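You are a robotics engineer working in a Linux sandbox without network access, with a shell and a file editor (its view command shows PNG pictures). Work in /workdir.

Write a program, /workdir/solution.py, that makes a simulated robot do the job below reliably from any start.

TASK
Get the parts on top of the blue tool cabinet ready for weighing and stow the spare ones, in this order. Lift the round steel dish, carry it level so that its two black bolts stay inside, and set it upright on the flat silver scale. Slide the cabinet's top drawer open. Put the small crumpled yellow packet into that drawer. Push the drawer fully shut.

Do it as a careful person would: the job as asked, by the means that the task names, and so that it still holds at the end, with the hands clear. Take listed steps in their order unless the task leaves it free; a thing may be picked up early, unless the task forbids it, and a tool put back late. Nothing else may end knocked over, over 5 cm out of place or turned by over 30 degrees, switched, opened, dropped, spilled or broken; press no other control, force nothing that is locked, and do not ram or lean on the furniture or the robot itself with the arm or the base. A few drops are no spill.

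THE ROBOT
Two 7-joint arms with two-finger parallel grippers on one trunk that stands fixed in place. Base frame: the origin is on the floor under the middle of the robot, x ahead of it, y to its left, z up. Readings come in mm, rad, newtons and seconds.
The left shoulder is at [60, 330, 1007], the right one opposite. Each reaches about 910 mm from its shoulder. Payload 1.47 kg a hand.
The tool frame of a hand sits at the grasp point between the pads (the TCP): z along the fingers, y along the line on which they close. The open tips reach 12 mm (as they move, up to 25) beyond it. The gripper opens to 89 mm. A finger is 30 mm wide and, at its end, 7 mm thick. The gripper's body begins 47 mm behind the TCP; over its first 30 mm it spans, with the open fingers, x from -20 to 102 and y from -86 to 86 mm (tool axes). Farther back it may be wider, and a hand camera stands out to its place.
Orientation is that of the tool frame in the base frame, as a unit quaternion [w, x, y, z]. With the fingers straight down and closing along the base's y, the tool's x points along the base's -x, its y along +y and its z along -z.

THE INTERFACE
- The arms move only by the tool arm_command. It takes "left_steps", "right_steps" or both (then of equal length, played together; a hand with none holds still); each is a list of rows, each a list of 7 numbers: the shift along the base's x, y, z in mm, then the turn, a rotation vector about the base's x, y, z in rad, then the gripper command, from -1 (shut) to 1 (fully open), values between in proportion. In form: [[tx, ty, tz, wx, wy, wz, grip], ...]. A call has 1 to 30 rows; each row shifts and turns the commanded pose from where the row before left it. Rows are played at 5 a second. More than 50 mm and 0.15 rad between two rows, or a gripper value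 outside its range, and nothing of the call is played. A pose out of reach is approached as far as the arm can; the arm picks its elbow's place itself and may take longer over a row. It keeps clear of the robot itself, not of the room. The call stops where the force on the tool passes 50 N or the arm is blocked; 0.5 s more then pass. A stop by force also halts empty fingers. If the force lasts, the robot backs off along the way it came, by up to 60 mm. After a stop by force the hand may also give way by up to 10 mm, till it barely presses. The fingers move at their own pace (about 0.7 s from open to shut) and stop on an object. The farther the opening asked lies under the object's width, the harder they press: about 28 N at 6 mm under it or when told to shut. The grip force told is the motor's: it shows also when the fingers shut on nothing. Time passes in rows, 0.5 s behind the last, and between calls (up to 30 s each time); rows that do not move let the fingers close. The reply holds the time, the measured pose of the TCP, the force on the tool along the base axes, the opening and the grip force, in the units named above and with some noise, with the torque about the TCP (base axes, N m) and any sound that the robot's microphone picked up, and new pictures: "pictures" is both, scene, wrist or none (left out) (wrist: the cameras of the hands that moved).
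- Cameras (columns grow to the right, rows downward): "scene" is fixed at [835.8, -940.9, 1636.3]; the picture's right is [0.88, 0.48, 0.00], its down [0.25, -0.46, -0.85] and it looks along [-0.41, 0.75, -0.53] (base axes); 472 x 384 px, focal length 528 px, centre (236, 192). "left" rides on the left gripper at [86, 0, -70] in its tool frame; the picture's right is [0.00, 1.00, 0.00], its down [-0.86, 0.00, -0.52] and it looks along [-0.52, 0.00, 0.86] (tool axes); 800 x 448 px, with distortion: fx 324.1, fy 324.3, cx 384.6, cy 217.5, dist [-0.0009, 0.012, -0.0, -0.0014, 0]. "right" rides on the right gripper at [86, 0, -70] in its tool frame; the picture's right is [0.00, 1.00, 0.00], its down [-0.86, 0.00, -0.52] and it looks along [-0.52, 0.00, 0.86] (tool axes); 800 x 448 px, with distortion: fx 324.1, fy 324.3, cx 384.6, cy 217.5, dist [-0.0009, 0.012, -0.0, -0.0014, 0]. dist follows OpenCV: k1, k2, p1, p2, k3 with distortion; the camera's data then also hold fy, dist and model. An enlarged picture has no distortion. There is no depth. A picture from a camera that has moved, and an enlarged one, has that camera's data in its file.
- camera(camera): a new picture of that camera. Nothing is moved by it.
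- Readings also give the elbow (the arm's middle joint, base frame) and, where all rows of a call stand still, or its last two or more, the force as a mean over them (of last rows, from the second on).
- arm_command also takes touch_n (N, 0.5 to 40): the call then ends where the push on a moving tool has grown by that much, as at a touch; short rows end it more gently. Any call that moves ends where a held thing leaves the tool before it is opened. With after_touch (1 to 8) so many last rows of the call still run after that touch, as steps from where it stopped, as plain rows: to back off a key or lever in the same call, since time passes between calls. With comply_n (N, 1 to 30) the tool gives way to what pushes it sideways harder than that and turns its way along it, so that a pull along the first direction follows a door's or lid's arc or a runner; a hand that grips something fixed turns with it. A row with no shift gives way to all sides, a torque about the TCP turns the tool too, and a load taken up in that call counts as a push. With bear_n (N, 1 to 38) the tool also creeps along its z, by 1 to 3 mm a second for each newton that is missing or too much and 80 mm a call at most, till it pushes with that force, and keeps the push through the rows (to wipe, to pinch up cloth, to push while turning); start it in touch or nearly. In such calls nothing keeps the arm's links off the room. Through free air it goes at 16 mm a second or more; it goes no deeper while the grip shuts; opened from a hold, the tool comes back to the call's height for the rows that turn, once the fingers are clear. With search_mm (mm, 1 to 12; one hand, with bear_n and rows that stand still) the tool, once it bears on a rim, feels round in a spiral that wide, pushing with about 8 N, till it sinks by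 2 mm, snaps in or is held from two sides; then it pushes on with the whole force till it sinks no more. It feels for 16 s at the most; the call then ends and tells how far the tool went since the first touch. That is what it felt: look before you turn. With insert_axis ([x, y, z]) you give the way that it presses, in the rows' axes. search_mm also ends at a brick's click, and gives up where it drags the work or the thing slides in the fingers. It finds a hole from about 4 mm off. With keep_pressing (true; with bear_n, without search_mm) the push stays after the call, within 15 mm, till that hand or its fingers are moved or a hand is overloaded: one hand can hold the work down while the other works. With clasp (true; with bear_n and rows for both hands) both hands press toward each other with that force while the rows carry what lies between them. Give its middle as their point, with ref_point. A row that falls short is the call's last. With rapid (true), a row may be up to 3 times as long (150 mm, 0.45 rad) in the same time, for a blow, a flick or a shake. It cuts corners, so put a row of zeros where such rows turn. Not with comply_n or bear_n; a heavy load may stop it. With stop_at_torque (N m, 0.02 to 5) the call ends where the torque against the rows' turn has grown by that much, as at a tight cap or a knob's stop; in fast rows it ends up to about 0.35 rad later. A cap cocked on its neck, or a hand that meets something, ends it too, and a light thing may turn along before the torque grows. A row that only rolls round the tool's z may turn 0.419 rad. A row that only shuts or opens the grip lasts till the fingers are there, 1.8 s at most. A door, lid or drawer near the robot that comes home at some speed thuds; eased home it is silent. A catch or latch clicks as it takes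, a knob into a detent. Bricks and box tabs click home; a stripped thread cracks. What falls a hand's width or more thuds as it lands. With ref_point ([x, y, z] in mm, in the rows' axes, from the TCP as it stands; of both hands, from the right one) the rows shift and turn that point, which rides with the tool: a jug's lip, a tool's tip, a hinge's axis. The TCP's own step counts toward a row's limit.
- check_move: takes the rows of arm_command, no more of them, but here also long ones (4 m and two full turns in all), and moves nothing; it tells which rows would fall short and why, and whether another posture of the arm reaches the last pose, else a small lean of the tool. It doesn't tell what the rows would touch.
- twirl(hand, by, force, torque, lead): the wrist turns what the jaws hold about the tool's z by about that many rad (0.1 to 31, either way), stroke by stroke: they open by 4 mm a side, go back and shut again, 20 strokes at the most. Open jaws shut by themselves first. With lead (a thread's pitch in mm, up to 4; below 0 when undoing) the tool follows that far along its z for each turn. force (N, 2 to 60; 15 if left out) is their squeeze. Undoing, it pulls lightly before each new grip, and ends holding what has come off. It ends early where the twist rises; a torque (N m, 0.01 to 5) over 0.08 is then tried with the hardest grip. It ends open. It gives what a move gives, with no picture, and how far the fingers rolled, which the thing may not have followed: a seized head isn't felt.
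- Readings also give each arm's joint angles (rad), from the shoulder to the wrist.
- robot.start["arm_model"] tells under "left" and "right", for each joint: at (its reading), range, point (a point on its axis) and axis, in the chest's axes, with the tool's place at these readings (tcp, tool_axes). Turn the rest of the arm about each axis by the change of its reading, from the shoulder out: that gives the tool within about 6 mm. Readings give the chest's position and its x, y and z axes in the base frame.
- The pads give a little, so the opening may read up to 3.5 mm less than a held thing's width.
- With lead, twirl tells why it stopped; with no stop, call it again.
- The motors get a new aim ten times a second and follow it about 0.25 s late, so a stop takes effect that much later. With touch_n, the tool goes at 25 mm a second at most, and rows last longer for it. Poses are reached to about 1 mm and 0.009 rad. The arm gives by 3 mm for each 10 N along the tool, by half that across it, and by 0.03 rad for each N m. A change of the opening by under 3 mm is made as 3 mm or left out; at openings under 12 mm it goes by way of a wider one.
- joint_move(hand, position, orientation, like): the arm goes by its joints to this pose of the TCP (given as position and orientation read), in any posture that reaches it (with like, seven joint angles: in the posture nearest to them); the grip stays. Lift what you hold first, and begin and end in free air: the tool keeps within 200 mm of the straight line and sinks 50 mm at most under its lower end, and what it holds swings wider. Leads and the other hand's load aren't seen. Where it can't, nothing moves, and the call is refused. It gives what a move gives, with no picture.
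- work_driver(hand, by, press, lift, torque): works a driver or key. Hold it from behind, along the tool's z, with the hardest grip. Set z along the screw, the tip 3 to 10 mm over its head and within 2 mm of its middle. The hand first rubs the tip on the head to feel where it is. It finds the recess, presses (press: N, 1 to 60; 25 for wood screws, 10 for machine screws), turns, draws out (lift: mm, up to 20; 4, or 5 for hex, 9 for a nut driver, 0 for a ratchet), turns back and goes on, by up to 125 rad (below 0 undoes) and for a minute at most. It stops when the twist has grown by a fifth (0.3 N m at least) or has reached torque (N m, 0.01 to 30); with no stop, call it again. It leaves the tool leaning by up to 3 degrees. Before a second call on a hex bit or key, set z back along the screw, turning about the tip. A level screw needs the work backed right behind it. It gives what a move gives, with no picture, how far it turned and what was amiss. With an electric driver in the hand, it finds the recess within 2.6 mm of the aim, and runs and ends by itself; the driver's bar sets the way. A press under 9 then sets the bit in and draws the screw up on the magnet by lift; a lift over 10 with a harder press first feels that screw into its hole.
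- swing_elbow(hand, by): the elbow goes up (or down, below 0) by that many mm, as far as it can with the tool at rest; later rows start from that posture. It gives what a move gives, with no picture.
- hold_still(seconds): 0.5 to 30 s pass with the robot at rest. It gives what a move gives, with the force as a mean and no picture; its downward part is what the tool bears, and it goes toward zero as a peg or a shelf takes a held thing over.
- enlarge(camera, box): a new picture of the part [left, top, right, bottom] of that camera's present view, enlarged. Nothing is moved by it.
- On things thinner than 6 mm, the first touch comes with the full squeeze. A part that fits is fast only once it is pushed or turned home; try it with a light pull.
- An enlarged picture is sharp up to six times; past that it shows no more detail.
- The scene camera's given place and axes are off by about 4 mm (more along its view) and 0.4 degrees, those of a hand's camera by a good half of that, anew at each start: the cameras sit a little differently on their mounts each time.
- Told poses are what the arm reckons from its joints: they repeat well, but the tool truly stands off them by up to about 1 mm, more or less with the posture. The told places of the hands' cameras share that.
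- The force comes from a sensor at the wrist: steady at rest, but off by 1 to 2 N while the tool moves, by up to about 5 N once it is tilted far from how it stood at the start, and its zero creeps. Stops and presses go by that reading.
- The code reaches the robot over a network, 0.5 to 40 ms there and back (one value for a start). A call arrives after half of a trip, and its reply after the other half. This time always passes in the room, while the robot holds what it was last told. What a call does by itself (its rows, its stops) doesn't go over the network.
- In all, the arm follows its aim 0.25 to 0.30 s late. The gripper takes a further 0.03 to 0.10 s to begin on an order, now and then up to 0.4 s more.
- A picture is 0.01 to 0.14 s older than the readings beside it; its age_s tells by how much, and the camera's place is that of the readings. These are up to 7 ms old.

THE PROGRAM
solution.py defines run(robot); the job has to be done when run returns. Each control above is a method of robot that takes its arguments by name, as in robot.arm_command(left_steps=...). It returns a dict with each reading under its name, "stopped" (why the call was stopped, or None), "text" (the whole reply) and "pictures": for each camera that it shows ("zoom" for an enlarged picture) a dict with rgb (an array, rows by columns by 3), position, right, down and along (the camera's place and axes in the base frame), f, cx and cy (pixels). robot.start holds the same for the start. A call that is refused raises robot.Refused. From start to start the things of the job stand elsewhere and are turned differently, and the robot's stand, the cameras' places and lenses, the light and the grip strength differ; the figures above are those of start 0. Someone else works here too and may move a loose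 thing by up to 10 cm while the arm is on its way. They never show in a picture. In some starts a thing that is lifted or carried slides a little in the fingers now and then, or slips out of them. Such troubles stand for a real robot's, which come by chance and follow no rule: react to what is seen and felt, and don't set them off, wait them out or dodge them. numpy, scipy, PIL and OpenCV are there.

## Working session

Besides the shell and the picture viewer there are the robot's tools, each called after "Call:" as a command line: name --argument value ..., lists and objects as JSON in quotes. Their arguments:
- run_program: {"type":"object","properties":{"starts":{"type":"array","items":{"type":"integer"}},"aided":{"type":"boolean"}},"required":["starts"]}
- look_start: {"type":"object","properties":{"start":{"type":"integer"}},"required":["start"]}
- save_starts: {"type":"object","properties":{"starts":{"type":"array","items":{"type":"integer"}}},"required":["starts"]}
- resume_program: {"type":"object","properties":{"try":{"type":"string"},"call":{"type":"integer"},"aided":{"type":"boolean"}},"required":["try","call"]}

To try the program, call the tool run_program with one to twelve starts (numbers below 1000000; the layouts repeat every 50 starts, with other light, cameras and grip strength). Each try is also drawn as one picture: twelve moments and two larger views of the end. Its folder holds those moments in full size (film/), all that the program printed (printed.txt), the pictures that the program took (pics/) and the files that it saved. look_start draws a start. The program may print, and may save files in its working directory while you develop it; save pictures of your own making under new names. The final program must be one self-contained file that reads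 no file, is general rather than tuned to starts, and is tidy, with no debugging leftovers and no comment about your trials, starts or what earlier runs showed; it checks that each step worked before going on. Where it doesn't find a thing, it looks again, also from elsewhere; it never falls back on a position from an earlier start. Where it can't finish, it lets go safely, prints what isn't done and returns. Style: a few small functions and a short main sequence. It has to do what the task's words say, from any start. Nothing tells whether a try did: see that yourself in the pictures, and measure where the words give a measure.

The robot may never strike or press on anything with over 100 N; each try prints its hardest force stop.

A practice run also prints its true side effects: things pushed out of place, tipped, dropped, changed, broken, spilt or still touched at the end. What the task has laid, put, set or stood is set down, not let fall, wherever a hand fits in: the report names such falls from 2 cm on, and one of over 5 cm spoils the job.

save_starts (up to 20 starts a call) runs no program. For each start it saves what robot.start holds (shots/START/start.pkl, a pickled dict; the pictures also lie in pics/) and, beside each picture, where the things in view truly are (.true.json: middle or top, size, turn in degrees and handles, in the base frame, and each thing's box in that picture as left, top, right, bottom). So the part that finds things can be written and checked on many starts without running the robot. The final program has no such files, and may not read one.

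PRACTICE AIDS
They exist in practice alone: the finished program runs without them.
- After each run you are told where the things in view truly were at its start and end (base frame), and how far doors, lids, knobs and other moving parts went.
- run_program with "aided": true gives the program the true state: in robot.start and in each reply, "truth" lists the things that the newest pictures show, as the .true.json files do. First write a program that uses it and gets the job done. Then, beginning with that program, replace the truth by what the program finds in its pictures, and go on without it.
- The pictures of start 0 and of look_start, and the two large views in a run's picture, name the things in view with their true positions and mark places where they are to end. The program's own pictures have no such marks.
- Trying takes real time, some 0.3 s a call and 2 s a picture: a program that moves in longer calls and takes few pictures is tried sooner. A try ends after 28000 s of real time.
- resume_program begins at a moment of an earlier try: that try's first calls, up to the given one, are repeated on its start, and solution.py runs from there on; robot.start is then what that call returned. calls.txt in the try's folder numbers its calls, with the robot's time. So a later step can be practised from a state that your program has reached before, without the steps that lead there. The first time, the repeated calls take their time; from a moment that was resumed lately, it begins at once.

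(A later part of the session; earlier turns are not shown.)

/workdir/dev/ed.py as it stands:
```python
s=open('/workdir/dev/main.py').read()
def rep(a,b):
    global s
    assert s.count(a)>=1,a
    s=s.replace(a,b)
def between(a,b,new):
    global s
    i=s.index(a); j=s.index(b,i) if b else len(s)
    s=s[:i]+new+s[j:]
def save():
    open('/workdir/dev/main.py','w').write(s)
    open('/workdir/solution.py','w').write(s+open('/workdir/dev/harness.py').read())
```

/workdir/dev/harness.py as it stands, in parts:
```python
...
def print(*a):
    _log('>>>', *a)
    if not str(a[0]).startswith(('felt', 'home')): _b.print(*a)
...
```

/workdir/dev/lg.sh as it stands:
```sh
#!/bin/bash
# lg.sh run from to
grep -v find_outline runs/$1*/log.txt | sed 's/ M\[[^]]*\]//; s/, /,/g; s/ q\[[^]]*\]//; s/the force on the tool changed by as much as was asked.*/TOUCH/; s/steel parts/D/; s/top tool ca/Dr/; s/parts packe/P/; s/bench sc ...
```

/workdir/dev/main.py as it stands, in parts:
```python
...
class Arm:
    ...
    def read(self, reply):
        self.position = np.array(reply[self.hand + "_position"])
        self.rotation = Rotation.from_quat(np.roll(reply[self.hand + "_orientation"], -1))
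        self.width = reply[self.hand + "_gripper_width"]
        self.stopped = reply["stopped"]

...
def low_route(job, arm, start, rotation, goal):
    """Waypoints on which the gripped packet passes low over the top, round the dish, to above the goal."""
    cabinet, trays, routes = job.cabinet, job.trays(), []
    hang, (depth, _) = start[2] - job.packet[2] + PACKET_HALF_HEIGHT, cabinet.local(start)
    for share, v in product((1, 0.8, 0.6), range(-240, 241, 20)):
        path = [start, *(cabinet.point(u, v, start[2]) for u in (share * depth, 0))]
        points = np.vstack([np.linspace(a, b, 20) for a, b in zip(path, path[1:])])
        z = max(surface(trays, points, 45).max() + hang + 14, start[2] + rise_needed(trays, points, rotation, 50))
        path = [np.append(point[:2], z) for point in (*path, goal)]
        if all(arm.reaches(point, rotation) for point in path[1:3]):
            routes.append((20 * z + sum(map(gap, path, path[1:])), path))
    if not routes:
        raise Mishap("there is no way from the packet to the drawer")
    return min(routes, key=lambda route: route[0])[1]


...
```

```bash
cd /workdir && python - <<'E'
import sys; sys.path.insert(0,'/workdir/dev')
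from ed import *
rep("range(-240, 241, 20)","range(-260, 261, 20)")
save()
E
python dev/t_plan.py packet 1 | sed -n '31,32p'
cat > dev/sm.py <<'E'
import sys,glob,re,numpy as np
for d in sorted(glob.glob('/workdir/runs/'+sys.argv[1]+'*'),key=lambda d:int(d.split('start')[1])):
    t=open(d+'/log.txt').read(); L=t.split('\n')
    g=lambda p:re.findall(p,t)
    w=[re.search(r' w([\d.]+)',l).group(1) for l in L if re.match(r' +#\d+ (open_to<stow_packet|stow_packet|set_down<stow)',l)]
    wd=[re.search(r' w([\d.]+)',l).group(1) for l in L if re.match(r' +#\d+ (open_to<pinch|set_down<weigh)',l)]
    sc=[re.search(r', ([\d.]+)\)$',L[i+1]).group(1) for i,l in enumerate(L) if 'scene<weigh' in l]
    print(d.split('start')[1],'felt',[round(float(x)) for x in g(r'>>> felt (\S+)')],'home',*g(r'>>> home (\S+)'),'drawer',*[x[:-3] for x in g(r'= find_drawer (\S+)')],'| scene',*sc,'| wD',*wd[1:],'| wP',*w[1:],'| bolts',*g(r'find_bolts n=(\d+)')[::2],'| P',*[x.replace(' ','').replace('.0','') for x in g(r'parts packe:(\[[^]]*\]\S*)')[-1:]],'refused'*len(g('refused')))
E
```

```text
30 l p15>15 z994/1026 (113,175) L451
31 l p15>15 z997/1029 (116,178) L440
```

Call:
run_program --starts '[0,1,5,8,10,14,18,26,30,33,34,35]' --aided true

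```text
start 0: the program ran to its end; ended at 192 s after 102 calls; force stops 0; side effects: none; picture: runs/012_start0/film.png
truly, at the start (base frame, mm): steel parts dish middle [676.0, -180.0, 977.0], turned 90.0 degrees; bench scale pan top [638.0, 30.0, 978.0], turned 90.0 degrees; top tool cabinet drawer middle [669.0, -100.0, 872.0], slid to 0.0 (shut 0.0, open 375.0); parts packet middle [585.0, 159.0, 979.0], turned 92.0 degrees; bench scale middle [656.0, 30.0, 969.0], turned 90.0 degrees; black bolt middle [665.0, -192.0, 978.0], turned 92.0 degrees; black bolt middle [676.0, -167.0, 978.0], turned 92.0 degrees
truly, at the end (base frame, mm): steel parts dish middle [640.0, 29.0, 995.0], turned 93.0 degrees; bench scale pan top [638.0, 30.0, 978.0], turned 90.0 degrees; top tool cabinet drawer middle [669.0, -100.0, 872.0], slid to -0.0 (shut 0.0, open 375.0); parts packet middle [620.0, 77.0, 871.0], turned 100.0 degrees
truly, parts that move: top tool cabinet drawer slides from 0 (shut) to 375 (open) mm: 0 at the start, 0 to 297.3 on the way, -0 at the end; second tool cabinet drawer slides from 0 (shut) to 375 (open) mm: 0 at the start, 0 to 0 on the way, 0 at the end; bench scale tare button slides from 0 (shut) to 2 (open) mm: -0 at the start, -0 to -0 on the way, -0 at the end; third tool cabinet drawer slides from 0 (shut) to 375 (open) mm: 0 at the start, 0 to 0 on the way, 0 at the end; fourth tool cabinet drawer slides from 0 (shut) to 375 (open) mm: 0 at the start, 0 to 0 on the way, 0 at the end
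joint_move refused
Trying again: the fingers missed the packet.

start 1: the program ran to its end; ended at 174 s after 88 calls; force stops 0; side effects: none; picture: runs/012_start1/film.png
truly, at the start (base frame, mm): steel parts dish middle [791.0, -130.0, 977.0], turned 90.0 degrees; bench scale pan top [753.0, 80.0, 978.0], turned 90.0 degrees; top tool cabinet drawer middle [719.0, -50.0, 872.0], slid to 0.0 (shut 0.0, open 375.0); parts packet middle [633.0, 252.0, 979.0], turned 162.0 degrees
truly, at the end (base frame, mm): steel parts dish middle [753.0, 76.0, 995.0], turned 89.0 degrees; bench scale pan top [753.0, 80.0, 978.0], turned 90.0 degrees; top tool cabinet drawer middle [719.0, -50.0, 872.0], slid to 0.0 (shut 0.0, open 375.0); parts packet middle [681.0, 128.0, 871.0], turned 165.0 degrees
truly, parts that move: top tool cabinet drawer slides from 0 (shut) to 375 (open) mm: 0 at the start, 0 to 298.3 on the way, 0 at the end; second tool cabinet drawer slides from 0 (shut) to 375 (open) mm: 0 at the start, 0 to 0 on the way, 0 at the end; bench scale tare button slides from 0 (shut) to 2 (open) mm: -0 at the start, -0 to -0 on the way, -0 at the end; third tool cabinet drawer slides from 0 (shut) to 375 (open) mm: 0 at the start, 0 to 0 on the way, 0 at the end; fourth tool cabinet drawer slides from 0 (shut) to 375 (open) mm: 0 at the start, 0 to 0 on the way, 0 at the end

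start 5: the program ran to its end; ended at 166 s after 88 calls; force stops 0; side effects: none; picture: runs/012_start5/film.png
truly, at the start (base frame, mm): steel parts dish middle [677.0, -180.0, 977.0], turned 90.0 degrees; bench scale pan top [639.0, 30.0, 978.0], turned 90.0 degrees; top tool cabinet drawer middle [669.0, -100.0, 872.0], slid to 0.0 (shut 0.0, open 375.0); parts packet middle [821.0, 136.0, 979.0], turned -33.0 degrees; black bolt middle [666.0, -192.0, 978.0], turned 92.0 degrees; bench scale middle [657.0, 30.0, 969.0], turned 90.0 degrees; black bolt middle [677.0, -167.0, 978.0], turned 92.0 degrees; bench scale tare button middle [743.0, 85.0, 979.0], slid to -0.0 (shut 0.0, open 2.0)
truly, at the end (base frame, mm): steel parts dish middle [641.0, 27.0, 995.0], turned 88.0 degrees; bench scale pan top [639.0, 30.0, 978.0], turned 90.0 degrees; top tool cabinet drawer middle [669.0, -100.0, 872.0], slid to 0.0 (shut 0.0, open 375.0); parts packet middle [712.0, -242.0, 871.0], turned -39.0 degrees
truly, parts that move: top tool cabinet drawer slides from 0 (shut) to 375 (open) mm: 0 at the start, 0 to 298.2 on the way, 0 at the end; bench scale tare button slides from 0 (shut) to 2 (open) mm: -0 at the start, -0 to -0 on the way, -0 at the end; second tool cabinet drawer slides from 0 (shut) to 375 (open) mm: 0 at the start, 0 to 0 on the way, 0 at the end; third tool cabinet drawer slides from 0 (shut) to 375 (open) mm: 0 at the start, 0 to 0 on the way, 0 at the end; fourth tool cabinet drawer slides from 0 (shut) to 375 (open) mm: 0 at the start, 0 to 0 on the way, 0 at the end

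start 8: the program ran to its end; ended at 138 s after 78 calls; force stops 0; side effects: none; picture: runs/012_start8/film.png
truly, at the start (base frame, mm): steel parts dish middle [526.0, 413.0, 977.0], turned 135.0 degrees; bench scale pan top [351.0, 535.0, 978.0], turned 135.0 degrees; top tool cabinet drawer middle [473.0, 473.0, 872.0], slid to 0.0 (shut 0.0, open 375.0); parts packet middle [337.0, 742.0, 979.0], turned 64.0 degrees; bench scale middle [363.0, 547.0, 969.0], turned 135.0 degrees; black bolt middle [517.0, 422.0, 978.0], turned 137.0 degrees; black bolt middle [527.0, 397.0, 978.0], turned 137.0 degrees; bench scale tare button middle [385.0, 647.0, 979.0], slid to -0.0 (shut 0.0, open 2.0)
truly, at the end (base frame, mm): steel parts dish middle [350.0, 537.0, 995.0], turned 137.0 degrees; bench scale pan top [351.0, 535.0, 978.0], turned 135.0 degrees; top tool cabinet drawer middle [473.0, 473.0, 872.0], slid to 0.0 (shut 0.0, open 375.0); black bolt middle [341.0, 546.0, 996.0], turned 138.0 degrees; black bolt middle [351.0, 521.0, 996.0], turned 137.0 degrees; bench scale tare button middle [385.0, 647.0, 979.0], slid to -0.0 (shut 0.0, open 2.0); bench scale middle [363.0, 547.0, 969.0], turned 135.0 degrees
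truly, parts that move: top tool cabinet drawer slides from 0 (shut) to 375 (open) mm: 0 at the start, 0 to 150.9 on the way, 0 at the end; bench scale tare button slides from 0 (shut) to 2 (open) mm: -0 at the start, -0 to -0 on the way, -0 at the end; second tool cabinet drawer slides from 0 (shut) to 375 (open) mm: 0 at the start, 0 to 0 on the way, 0 at the end; third tool cabinet drawer slides from 0 (shut) to 375 (open) mm: 0 at the start, 0 to 0 on the way, 0 at the end; fourth tool cabinet drawer slides from 0 (shut) to 375 (open) mm: 0 at the start, 0 to 0 on the way, 0 at the end

start 10: the program ran to its end; ended at 155 s after 88 calls; force stops 0; side effects: none; picture: runs/012_start10/film.png
truly, at the start (base frame, mm): steel parts dish middle [502.0, -615.0, 977.0], turned 45.0 degrees; bench scale pan top [624.0, -440.0, 978.0], turned 45.0 degrees; top tool cabinet drawer middle [509.0, -509.0, 872.0], slid to 0.0 (shut 0.0, open 375.0); parts packet middle [837.0, -520.0, 979.0], turned 79.0 degrees; black bolt middle [486.0, -616.0, 978.0], turned 47.0 degrees; black bolt middle [511.0, -606.0, 978.0], turned 47.0 degrees; bench scale middle [636.0, -453.0, 969.0], turned 45.0 degrees
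truly, at the end (base frame, mm): steel parts dish middle [628.0, -442.0, 995.0], turned 47.0 degrees; bench scale pan top [624.0, -440.0, 978.0], turned 45.0 degrees; top tool cabinet drawer middle [509.0, -509.0, 872.0], slid to 0.0 (shut 0.0, open 375.0); oil can middle [523.0, -877.0, 1053.0], turned 65.0 degrees
truly, parts that move: top tool cabinet drawer slides from 0 (shut) to 375 (open) mm: 0 at the start, 0 to 200.2 on the way, 0 at the end; bench scale tare button slides from 0 (shut) to 2 (open) mm: -0 at the start, -0 to -0 on the way, -0 at the end; second tool cabinet drawer slides from 0 (shut) to 375 (open) mm: 0 at the start, 0 to 0 on the way, 0 at the end; third tool cabinet drawer slides from 0 (shut) to 375 (open) mm: 0 at the start, 0 to 0 on the way, 0 at the end; fourth tool cabinet drawer slides from 0 (shut) to 375 (open) mm: 0 at the start, 0 to 0 on the way, 0 at the end

start 14: the program ran to its end; ended at 164 s after 88 calls; force stops 0; side effects: none; picture: runs/012_start14/film.png
truly, at the start (base frame, mm): steel parts dish middle [728.0, -130.0, 977.0], turned 90.0 degrees; bench scale pan top [690.0, 80.0, 978.0], turned 90.0 degrees; top tool cabinet drawer middle [669.0, -50.0, 872.0], slid to 0.0 (shut 0.0, open 375.0); parts packet middle [866.0, 125.0, 979.0], turned -16.0 degrees
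truly, at the end (base frame, mm): steel parts dish middle [693.0, 86.0, 995.0], turned 91.0 degrees; bench scale pan top [690.0, 80.0, 978.0], turned 90.0 degrees; top tool cabinet drawer middle [669.0, -50.0, 872.0], slid to 0.0 (shut 0.0, open 375.0); parts packet middle [707.0, -182.0, 871.0], turned -41.0 degrees
truly, parts that move: top tool cabinet drawer slides from 0 (shut) to 375 (open) mm: 0 at the start, 0 to 299.4 on the way, 0 at the end; second tool cabinet drawer slides from 0 (shut) to 375 (open) mm: 0 at the start, 0 to 0 on the way, 0 at the end; bench scale tare button slides from 0 (shut) to 2 (open) mm: -0 at the start, -0 to -0 on the way, -0 at the end; third tool cabinet drawer slides from 0 (shut) to 375 (open) mm: 0 at the start, 0 to 0 on the way, 0 at the end; fourth tool cabinet drawer slides from 0 (shut) to 375 (open) mm: 0 at the start, 0 to 0 on the way, 0 at the end

start 18: the program ran to its end; ended at 163 s after 88 calls; force stops 0; side effects: none; picture: runs/012_start18/film.png
truly, at the start (base frame, mm): steel parts dish middle [667.0, -180.0, 977.0], turned 90.0 degrees; bench scale pan top [629.0, 30.0, 978.0], turned 90.0 degrees; top tool cabinet drawer middle [669.0, -100.0, 872.0], slid to 0.0 (shut 0.0, open 375.0); parts packet middle [572.0, 201.0, 979.0], turned 159.0 degrees; bench scale middle [647.0, 30.0, 969.0], turned 90.0 degrees; black bolt middle [656.0, -191.0, 978.0], turned 92.0 degrees; black bolt middle [667.0, -167.0, 978.0], turned 92.0 degrees
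truly, at the end (base frame, mm): steel parts dish middle [628.0, 28.0, 995.0], turned 91.0 degrees; bench scale pan top [629.0, 30.0, 978.0], turned 90.0 degrees; top tool cabinet drawer middle [669.0, -100.0, 872.0], slid to 0.0 (shut 0.0, open 375.0); parts packet middle [634.0, 112.0, 871.0], turned 158.0 degrees
truly, parts that move: top tool cabinet drawer slides from 0 (shut) to 375 (open) mm: 0 at the start, 0 to 298.2 on the way, 0 at the end; second tool cabinet drawer slides from 0 (shut) to 375 (open) mm: 0 at the start, 0 to 0 on the way, 0 at the end; bench scale tare button slides from 0 (shut) to 2 (open) mm: -0 at the start, -0 to -0 on the way, -0 at the end; third tool cabinet drawer slides from 0 (shut) to 375 (open) mm: 0 at the start, 0 to 0 on the way, 0 at the end; fourth tool cabinet drawer slides from 0 (shut) to 375 (open) mm: 0 at the start, 0 to 0 on the way, 0 at the end

start 26: the program ran to its end; ended at 169 s after 88 calls; force stops 0; side effects: none; picture: runs/012_start26/film.png
truly, at the start (base frame, mm): steel parts dish middle [737.0, -130.0, 977.0], turned 90.0 degrees; bench scale pan top [699.0, 80.0, 978.0], turned 90.0 degrees; top tool cabinet drawer middle [669.0, -50.0, 872.0], slid to 0.0 (shut 0.0, open 375.0); parts packet middle [889.0, 154.0, 979.0], turned 66.0 degrees
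truly, at the end (base frame, mm): steel parts dish middle [696.0, 74.0, 995.0], turned 92.0 degrees; bench scale pan top [699.0, 80.0, 978.0], turned 90.0 degrees; top tool cabinet drawer middle [669.0, -50.0, 872.0], slid to 0.0 (shut 0.0, open 375.0); parts packet middle [701.0, -194.0, 871.0], turned 46.0 degrees
truly, parts that move: top tool cabinet drawer slides from 0 (shut) to 375 (open) mm: 0 at the start, 0 to 298.4 on the way, 0 at the end; second tool cabinet drawer slides from 0 (shut) to 375 (open) mm: 0 at the start, 0 to 0 on the way, 0 at the end; bench scale tare button slides from 0 (shut) to 2 (open) mm: -0 at the start, -0 to -0 on the way, -0 at the end; third tool cabinet drawer slides from 0 (shut) to 375 (open) mm: 0 at the start, 0 to 0 on the way, 0 at the end; fourth tool cabinet drawer slides from 0 (shut) to 375 (open) mm: 0 at the start, 0 to 0 on the way, 0 at the end

start 30: the program ran to its end; ended at 171 s after 88 calls; force stops 0; side effects: none; picture: runs/012_start30/film.png
truly, at the start (base frame, mm): steel parts dish middle [700.0, -109.0, 977.0], turned 90.0 degrees; bench scale pan top [662.0, 101.0, 978.0], turned 90.0 degrees; top tool cabinet drawer middle [669.0, -50.0, 872.0], slid to 0.0 (shut 0.0, open 375.0); parts packet middle [749.0, 230.0, 979.0], turned 175.0 degrees; black bolt middle [689.0, -120.0, 978.0], turned 92.0 degrees; black bolt middle [700.0, -96.0, 978.0], turned 92.0 degrees; bench scale middle [680.0, 101.0, 969.0], turned 90.0 degrees
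truly, at the end (base frame, mm): steel parts dish middle [661.0, 102.0, 995.0], turned 93.0 degrees; bench scale pan top [662.0, 101.0, 978.0], turned 90.0 degrees; top tool cabinet drawer middle [669.0, -50.0, 872.0], slid to 0.0 (shut 0.0, open 375.0); parts packet middle [636.0, 127.0, 871.0], turned -133.0 degrees
truly, parts that move: top tool cabinet drawer slides from 0 (shut) to 375 (open) mm: 0 at the start, 0 to 298.2 on the way, 0 at the end; second tool cabinet drawer slides from 0 (shut) to 375 (open) mm: 0 at the start, 0 to 0 on the way, 0 at the end; bench scale tare button slides from 0 (shut) to 2 (open) mm: -0 at the start, -0 to -0 on the way, -0 at the end; third tool cabinet drawer slides from 0 (shut) to 375 (open) mm: 0 at the start, 0 to 0 on the way, 0 at the end; fourth tool cabinet drawer slides from 0 (shut) to 375 (open) mm: 0 at the start, 0 to 0 on the way, 0 at the end

start 33: the program ran to its end; ended at 144 s after 80 calls; force stops 0; side effects: none; picture: runs/012_start33/film.png
truly, at the start (base frame, mm): steel parts dish middle [428.0, -612.0, 977.0], turned 45.0 degrees; bench scale pan top [549.0, -436.0, 978.0], turned 45.0 degrees; top tool cabinet drawer middle [438.0, -509.0, 872.0], slid to 0.0 (shut 0.0, open 375.0); parts packet middle [675.0, -371.0, 979.0], turned 158.0 degrees; black bolt middle [412.0, -612.0, 978.0], turned 47.0 degrees; black bolt middle [437.0, -603.0, 978.0], turned 47.0 degrees; bench scale middle [562.0, -449.0, 969.0], turned 45.0 degrees
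truly, at the end (base frame, mm): steel parts dish middle [553.0, -440.0, 995.0], turned 46.0 degrees; bench scale pan top [549.0, -436.0, 978.0], turned 45.0 degrees; top tool cabinet drawer middle [438.0, -509.0, 872.0], slid to 0.0 (shut 0.0, open 375.0); parts packet middle [575.0, -344.0, 871.0], turned 156.0 degrees; oil can middle [449.0, -874.0, 1053.0], turned 65.0 degrees; black bolt middle [537.0, -440.0, 996.0], turned 47.0 degrees; black bolt middle [562.0, -431.0, 996.0], turned 47.0 degrees
truly, parts that move: top tool cabinet drawer slides from 0 (shut) to 375 (open) mm: 0 at the start, 0 to 150.6 on the way, 0 at the end; bench scale tare button slides from 0 (shut) to 2 (open) mm: -0 at the start, -0 to -0 on the way, -0 at the end; second tool cabinet drawer slides from 0 (shut) to 375 (open) mm: 0 at the start, 0 to 0 on the way, 0 at the end; third tool cabinet drawer slides from 0 (shut) to 375 (open) mm: 0 at the start, 0 to 0 on the way, 0 at the end; fourth tool cabinet drawer slides from 0 (shut) to 375 (open) mm: 0 at the start, 0 to 0 on the way, 0 at the end
joint_move refused
joint_move refused

start 34: the program ran to its end; ended at 216 s after 118 calls; force stops 0; side effects: spare bolt was pushed out of place; picture: runs/012_start34/film.png
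truly, at the start (base frame, mm): steel parts dish middle [787.0, -180.0, 977.0], turned 90.0 degrees; bench scale pan top [749.0, 30.0, 978.0], turned 90.0 degrees; top tool cabinet drawer middle [719.0, -100.0, 872.0], slid to 0.0 (shut 0.0, open 375.0); parts packet middle [810.0, 167.0, 979.0], turned -52.0 degrees
truly, at the end (base frame, mm): steel parts dish middle [747.0, 47.0, 995.0], turned 53.0 degrees; bench scale pan top [749.0, 51.0, 978.0], turned 92.0 degrees; top tool cabinet drawer middle [719.0, -100.0, 872.0], slid to 0.0 (shut 0.0, open 375.0); parts packet middle [749.0, -239.0, 871.0], turned -61.0 degrees
truly, parts that move: top tool cabinet drawer slides from 0 (shut) to 375 (open) mm: 0 at the start, 0 to 298.4 on the way, 0 at the end; second tool cabinet drawer slides from 0 (shut) to 375 (open) mm: 0 at the start, 0 to 0 on the way, 0 at the end; bench scale tare button slides from 0 (shut) to 2 (open) mm: -0 at the start, -0 to -0 on the way, -0 at the end; third tool cabinet drawer slides from 0 (shut) to 375 (open) mm: 0 at the start, 0 to 0 on the way, 0 at the end; fourth tool cabinet drawer slides from 0 (shut) to 375 (open) mm: 0 at the start, 0 to 0 on the way, 0 at the end
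Trying again: the packet is no longer where it was.

start 35: the program ran to its end; ended at 172 s after 88 calls; force stops 0; side effects: none; picture: runs/012_start35/film.png
truly, at the start (base frame, mm): steel parts dish middle [716.0, -130.0, 977.0], turned 90.0 degrees; bench scale pan top [678.0, 80.0, 978.0], turned 90.0 degrees; top tool cabinet drawer middle [719.0, -50.0, 872.0], slid to 0.0 (shut 0.0, open 375.0); parts packet middle [857.0, 171.0, 979.0], turned -38.0 degrees; bench scale middle [696.0, 80.0, 969.0], turned 90.0 degrees; black bolt middle [705.0, -142.0, 978.0], turned 92.0 degrees; black bolt middle [716.0, -117.0, 978.0], turned 92.0 degrees
truly, at the end (base frame, mm): steel parts dish middle [679.0, 79.0, 995.0], turned 93.0 degrees; bench scale pan top [678.0, 80.0, 978.0], turned 90.0 degrees; top tool cabinet drawer middle [719.0, -50.0, 872.0], slid to 0.0 (shut 0.0, open 375.0); parts packet middle [748.0, -190.0, 871.0], turned -60.0 degrees
truly, parts that move: top tool cabinet drawer slides from 0 (shut) to 375 (open) mm: 0 at the start, 0 to 298.4 on the way, 0 at the end; second tool cabinet drawer slides from 0 (shut) to 375 (open) mm: 0 at the start, 0 to 0 on the way, 0 at the end; bench scale tare button slides from 0 (shut) to 2 (open) mm: -0 at the start, -0 to -0 on the way, -0 at the end; third tool cabinet drawer slides from 0 (shut) to 375 (open) mm: 0 at the start, 0 to 0 on the way, 0 at the end; fourth tool cabinet drawer slides from 0 (shut) to 375 (open) mm: 0 at the start, 0 to 0 on the way, 0 at the end
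```

```bash
cd /workdir && python dev/sm.py 012
```

```text
0 felt [2] home 0.1 drawer -2 162 296 296 -2 | scene 0.86 0.65 | wD 5.5 5.5 | wP 0.0 72.0 42.4 42.4 42.4 | bolts 888 916 927 | P [620,77,871] refused
1 felt [0] home 2.1 drawer 1 165 299 298 0 | scene 0.97 0.63 | wD 5.6 5.6 | wP 40.0 40.0 40.0 | bolts 878 914 899 | P [681,128,871] 
5 felt [-5] home 1.3 drawer 3 165 297 297 3 | scene 0.89 0.78 | wD 5.2 5.2 | wP 43.6 43.6 43.6 | bolts 825 875 883 | P [712,-242,871] 
8 felt [3] home 1.7 drawer -5 145 145 -5 | scene 0.86 0.70 | wD 5.7 5.7 | wP 42.9 42.2 42.2 | bolts 830 864 875 | P [555,369,871] 
10 felt [-3] home 1.4 drawer 0 164 200 202 0 | scene 0.91 0.63 | wD 5.2 5.2 | wP 33.7 33.7 33.7 | bolts 938 946 951 | P [603,-347,871] 
14 felt [-3] home 1.8 drawer 0 164 300 300 0 | scene 0.97 0.71 | wD 5.5 5.3 | wP 42.7 41.3 41.3 | bolts 927 957 948 | P [707,-182,871] 
18 felt [3] home 1.1 drawer -3 162 295 295 -3 | scene 0.85 0.58 | wD 5.6 5.6 | wP 40.0 40.0 40.0 | bolts 856 874 863 | P [634,112,871] 
26 felt [3] home 1.1 drawer 1 163 297 297 -2 | scene 0.94 0.74 | wD 5.5 5.5 | wP 37.8 36.3 36.7 | bolts 915 953 958 | P [701,-194,871] 
30 felt [-2] home 1.3 drawer 0 164 299 299 1 | scene 0.97 0.69 | wD 5.6 5.6 | wP 40.3 40.3 40.3 | bolts 865 926 939 | P [636,127,871] 
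33 felt [-5] home 0.2 drawer -1 151 149 0 | scene 0.94 0.76 | wD 4.9 4.9 | wP 43.5 43.5 42.9 | bolts 875 926 917 | P [575,-344,871] refusedrefused
34 felt [2] home 1.4 drawer 0 164 298 298 0 | scene 0.95 0.84 0.90 0.73 | wD 5.7 3.6 23.9 4.8 4.8 | wP 72.5 42.0 42.0 42.0 | bolts 807 1151 1089 889 | P [749,-239,871] 
35 felt [-2] home 1.2 drawer 0 163 298 298 -1 | scene 0.85 0.45 | wD 5.8 5.8 | wP 44.8 44.5 44.5 | bolts 818 871 874 | P [748,-190,871] 
```

```bash
cd /workdir && grep -v "find_outline" runs/012_start34/log.txt | sed -n 5,62p | sed 's/, /,/g; s/ q\[[^]]*\]//; s/the force on the tool changed by as much as was asked.*/TOUCH/; s/steel parts/D/; s/top tool ca/Dr/; s/parts packe/P/; s/bench scale/S/; s/^ *//' | grep -v "swing_to\|open_to<view" | cut -c1-160; dev/lg.sh 012_start0 58 66 150
```

```text
= find_mat (Place([551.5 -97.5],0.22),0.75)
#5 look<view<survey D:[787.0,-180.0,977.0] Dr:0.0 P:[810.0,167.0,979.0] S:[767.0,30.0,969.0]
= find_scale Place([764.5  29. ],-0.40)
= find_dish [ 778.5 -178.5  969. ]
= find_dish [ 783. -180.  960.]
= find_bolts n=807
#6 scene<weigh_dish D:[787.0,-180.0,977.0] Dr:0.0 P:[810.0,167.0,979.0] S:[767.0,30.0,969.0]
= find_scale Place([770.  29.],-0.40)
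#8 open_to<pinch_dish<weigh_dish r t15.6 [403.4,-167.4,1199.8] F[0.1,-0.3,-0.3] M[0.04,0.0,0.01] w23.9
#9 go<pinch_dish<weigh_dish r t18.7 [705.7,-196.6,1054.4] F[0.2,-0.1,-0.2] M[0.02,0.0,0.0] w23.9
#10 look<pinch_dish<weigh_dish D:[787.0,-180.0,977.0] Dr:0.0 P:[810.0,167.0,979.0] S:[767.0,30.0,969.0]
= find_dish [ 786. -180.  960.]
#11 go<pinch_dish<weigh_dish r t19.9 [717.7,-194.1,1031.7] F[0.3,-0.2,-0.1] M[0.02,0.03,0.01] w23.9
#12 go<pinch_dish<weigh_dish r t21.9 [729.8,-192.1,999.5] F[0.5,-0.4,-0.2] M[0.05,0.05,0.02] w23.9
#13 look<pinch_dish<weigh_dish D:[787.0,-180.0,977.0] Dr:0.0 P:[810.0,167.0,979.0] S:[767.0,30.0,969.0]
= find_dish [ 786.  -178.5  960. ]
#14 open_to<pinch_dish<weigh_dish r t23.1 [729.7,-192.2,999.5] F[0.1,-0.5,-0.3] M[0.06,0.02,0.01] w5.7
#15 go<weigh_dish r t24.4 [727.8,-191.3,1031.2] F[0.2,-0.3,-2.0] M[0.02,0.14,0.0] w6.3
#16 go<weigh_dish r t27.2 [689.1,17.9,1032.6] F[-0.7,-0.1,1.4] M[0.18,-0.04,0.06] w3.6
#17 scene<weigh_dish D:[755.0,3.0,1014.0]/38 Dr:0.0 P:[810.0,167.0,979.0] S:[767.0,51.0,969.0]
= find_scale Place([770.  49.],1.66)
#18 go<weigh_dish r t28.3 [689.8,35.8,1032.1] F[-0.7,-0.8,2.7] M[0.09,-0.02,-0.01] w4.0
#19 set_down<weigh_dish r t29.4 [690.2,36.0,1032.2] F[0.9,-0.2,0.7] M[0.06,-0.06,-0.03] w3.6 !! stopped in row 3 (right hand): TOUCH
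#20 open_to<set_down<weigh_dish r t30.4 [689.9,36.2,1031.1] F[0.2,-0.1,0.0] M[0.01,0.03,0.01] w23.9
#21 back_off<set_down<weigh_dish r t31.9 [668.8,31.5,1093.5] F[0.8,0.1,-0.2] M[-0.02,0.08,-0.01] w23.9
#22 rise<use<view r t33.1 [621.8,3.8,1139.2] F[-0.2,-0.2,0.1] M[0.02,-0.03,0.01] w23.9
#25 look<view<survey D:[754.0,1.0,995.0] Dr:0.0 P:[810.0,167.0,979.0] S:[767.0,51.0,969.0]
= find_scale Place([764.5  50. ],1.25)
= find_dish [758.5   1.5 969. ]
= find_dish [752.5   0.  978. ]
= find_bolts n=1055
#26 scene<weigh_dish D:[754.0,1.0,995.0] Dr:0.0 P:[810.0,167.0,979.0] S:[767.0,51.0,969.0]
= find_scale Place([770.   48.5],1.25)
#29 open_to<pinch_dish<weigh_dish l t45.0 [346.8,80.5,1200.3] F[0.0,0.3,0.3] M[-0.04,0.02,-0.01] w23.9
#30 go<pinch_dish<weigh_dish l t49.5 [673.4,8.6,1072.3] F[-0.6,0.4,0.2] M[-0.07,-0.07,-0.02] w23.9
#31 look<pinch_dish<weigh_dish D:[754.0,1.0,995.0] Dr:0.0 P:[810.0,167.0,979.0] S:[767.0,51.0,969.0]
= find_dish [758.5   1.5 978. ]
#32 go<pinch_dish<weigh_dish l t50.8 [688.9,7.9,1050.3] F[-0.4,0.6,0.5] M[-0.08,-0.02,-0.04] w23.9
#33 go<pinch_dish<weigh_dish l t53.0 [700.3,8.0,1016.2] F[-0.5,0.6,0.4] M[-0.07,-0.05,-0.03] w23.9
#34 look<pinch_dish<weigh_dish D:[754.0,1.0,995.0] Dr:0.0 P:[810.0,167.0,979.0] S:[767.0,51.0,969.0]
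= find_dish [758.5   0.  978. ]
#35 open_to<pinch_dish<weigh_dish l t54.4 [700.1,7.3,1016.3] F[-0.8,0.5,0.4] M[-0.11,-0.05,-0.04] w4.8
#36 go<weigh_dish l t55.6 [699.9,6.9,1031.5] F[-0.6,0.3,-1.6] M[-0.04,0.06,-0.01] w4.8
#37 go<weigh_dish l t56.9 [688.8,55.4,1031.8] F[-0.4,0.5,-1.5] M[-0.08,0.08,-0.03] w4.8
#38 scene<weigh_dish D:[746.0,48.0,1010.0]/1 Dr:0.0 P:[810.0,167.0,979.0] S:[767.0,51.0,969.0]
= find_scale Place([770.   48.5],1.66)
#39 set_down<weigh_dish l t59.2 [689.2,55.1,1015.7] F[-0.3,0.3,-0.5] M[-0.09,0.0,-0.04] w4.8 !! stopped in row 7 (left hand): TOUCH
#40 open_to<set_down<weigh_dish l t60.1 [689.2,55.1,1015.7] F[-0.4,0.5,0.4] M[-0.06,-0.03,-0.03] w23.9
#41 back_off<set_down<weigh_dish l t61.5 [666.6,57.8,1076.7] F[-0.2,0.5,0.1] M[-0.08,-0.02,-0.04] w23.9
#42 rise<park<use l t62.7 [637.9,70.5,1140.9] F[-0.5,0.6,0.5] M[-0.08,-0.04,-0.04] w23.9
#58 open_to<stow_packet l t108.0 [333.7,66.2,1200.3] F[-0.4,0.2,-0.2] w72.0
#59 go<stow_packet l t110.5 [586.2,158.7,1069.4] F[0.1,0.1,0.2] w72.0
#60 look<stow_packet D:[640.0,29.0,995.0] Dr:297.3 P:[585.0,159.0,979.0] S:[656.0,30.0,969.0]
= find_packet [585.8 157.4 979. ]
#61 go<stow_packet l t111.5 [586.5,157.3,1045.0] F[-0.3,0.4,0.2] w72.0
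#62 go<stow_packet l t114.0 [585.8,157.5,1000.4] F[0.0,0.0,0.0] w72.0
#63 open_to<stow_packet l t115.4 [585.8,157.5,1000.3] F[0.2,0.0,-0.1] w0.0
>>> Trying again: the fingers missed the packet.
#64 back_off<let_go l t116.5 [585.9,157.2,1045.2] F[0.2,0.0,-0.1] w0.0
#65 rise<let_go l t117.8 [585.6,157.3,1140.0] F[0.1,0.4,0.2] w0.0
#66 swing_to<park<use l t120.1 [224.5,615.7,1220.3] F[-0.2,-0.1,-0.2] w0.0
```

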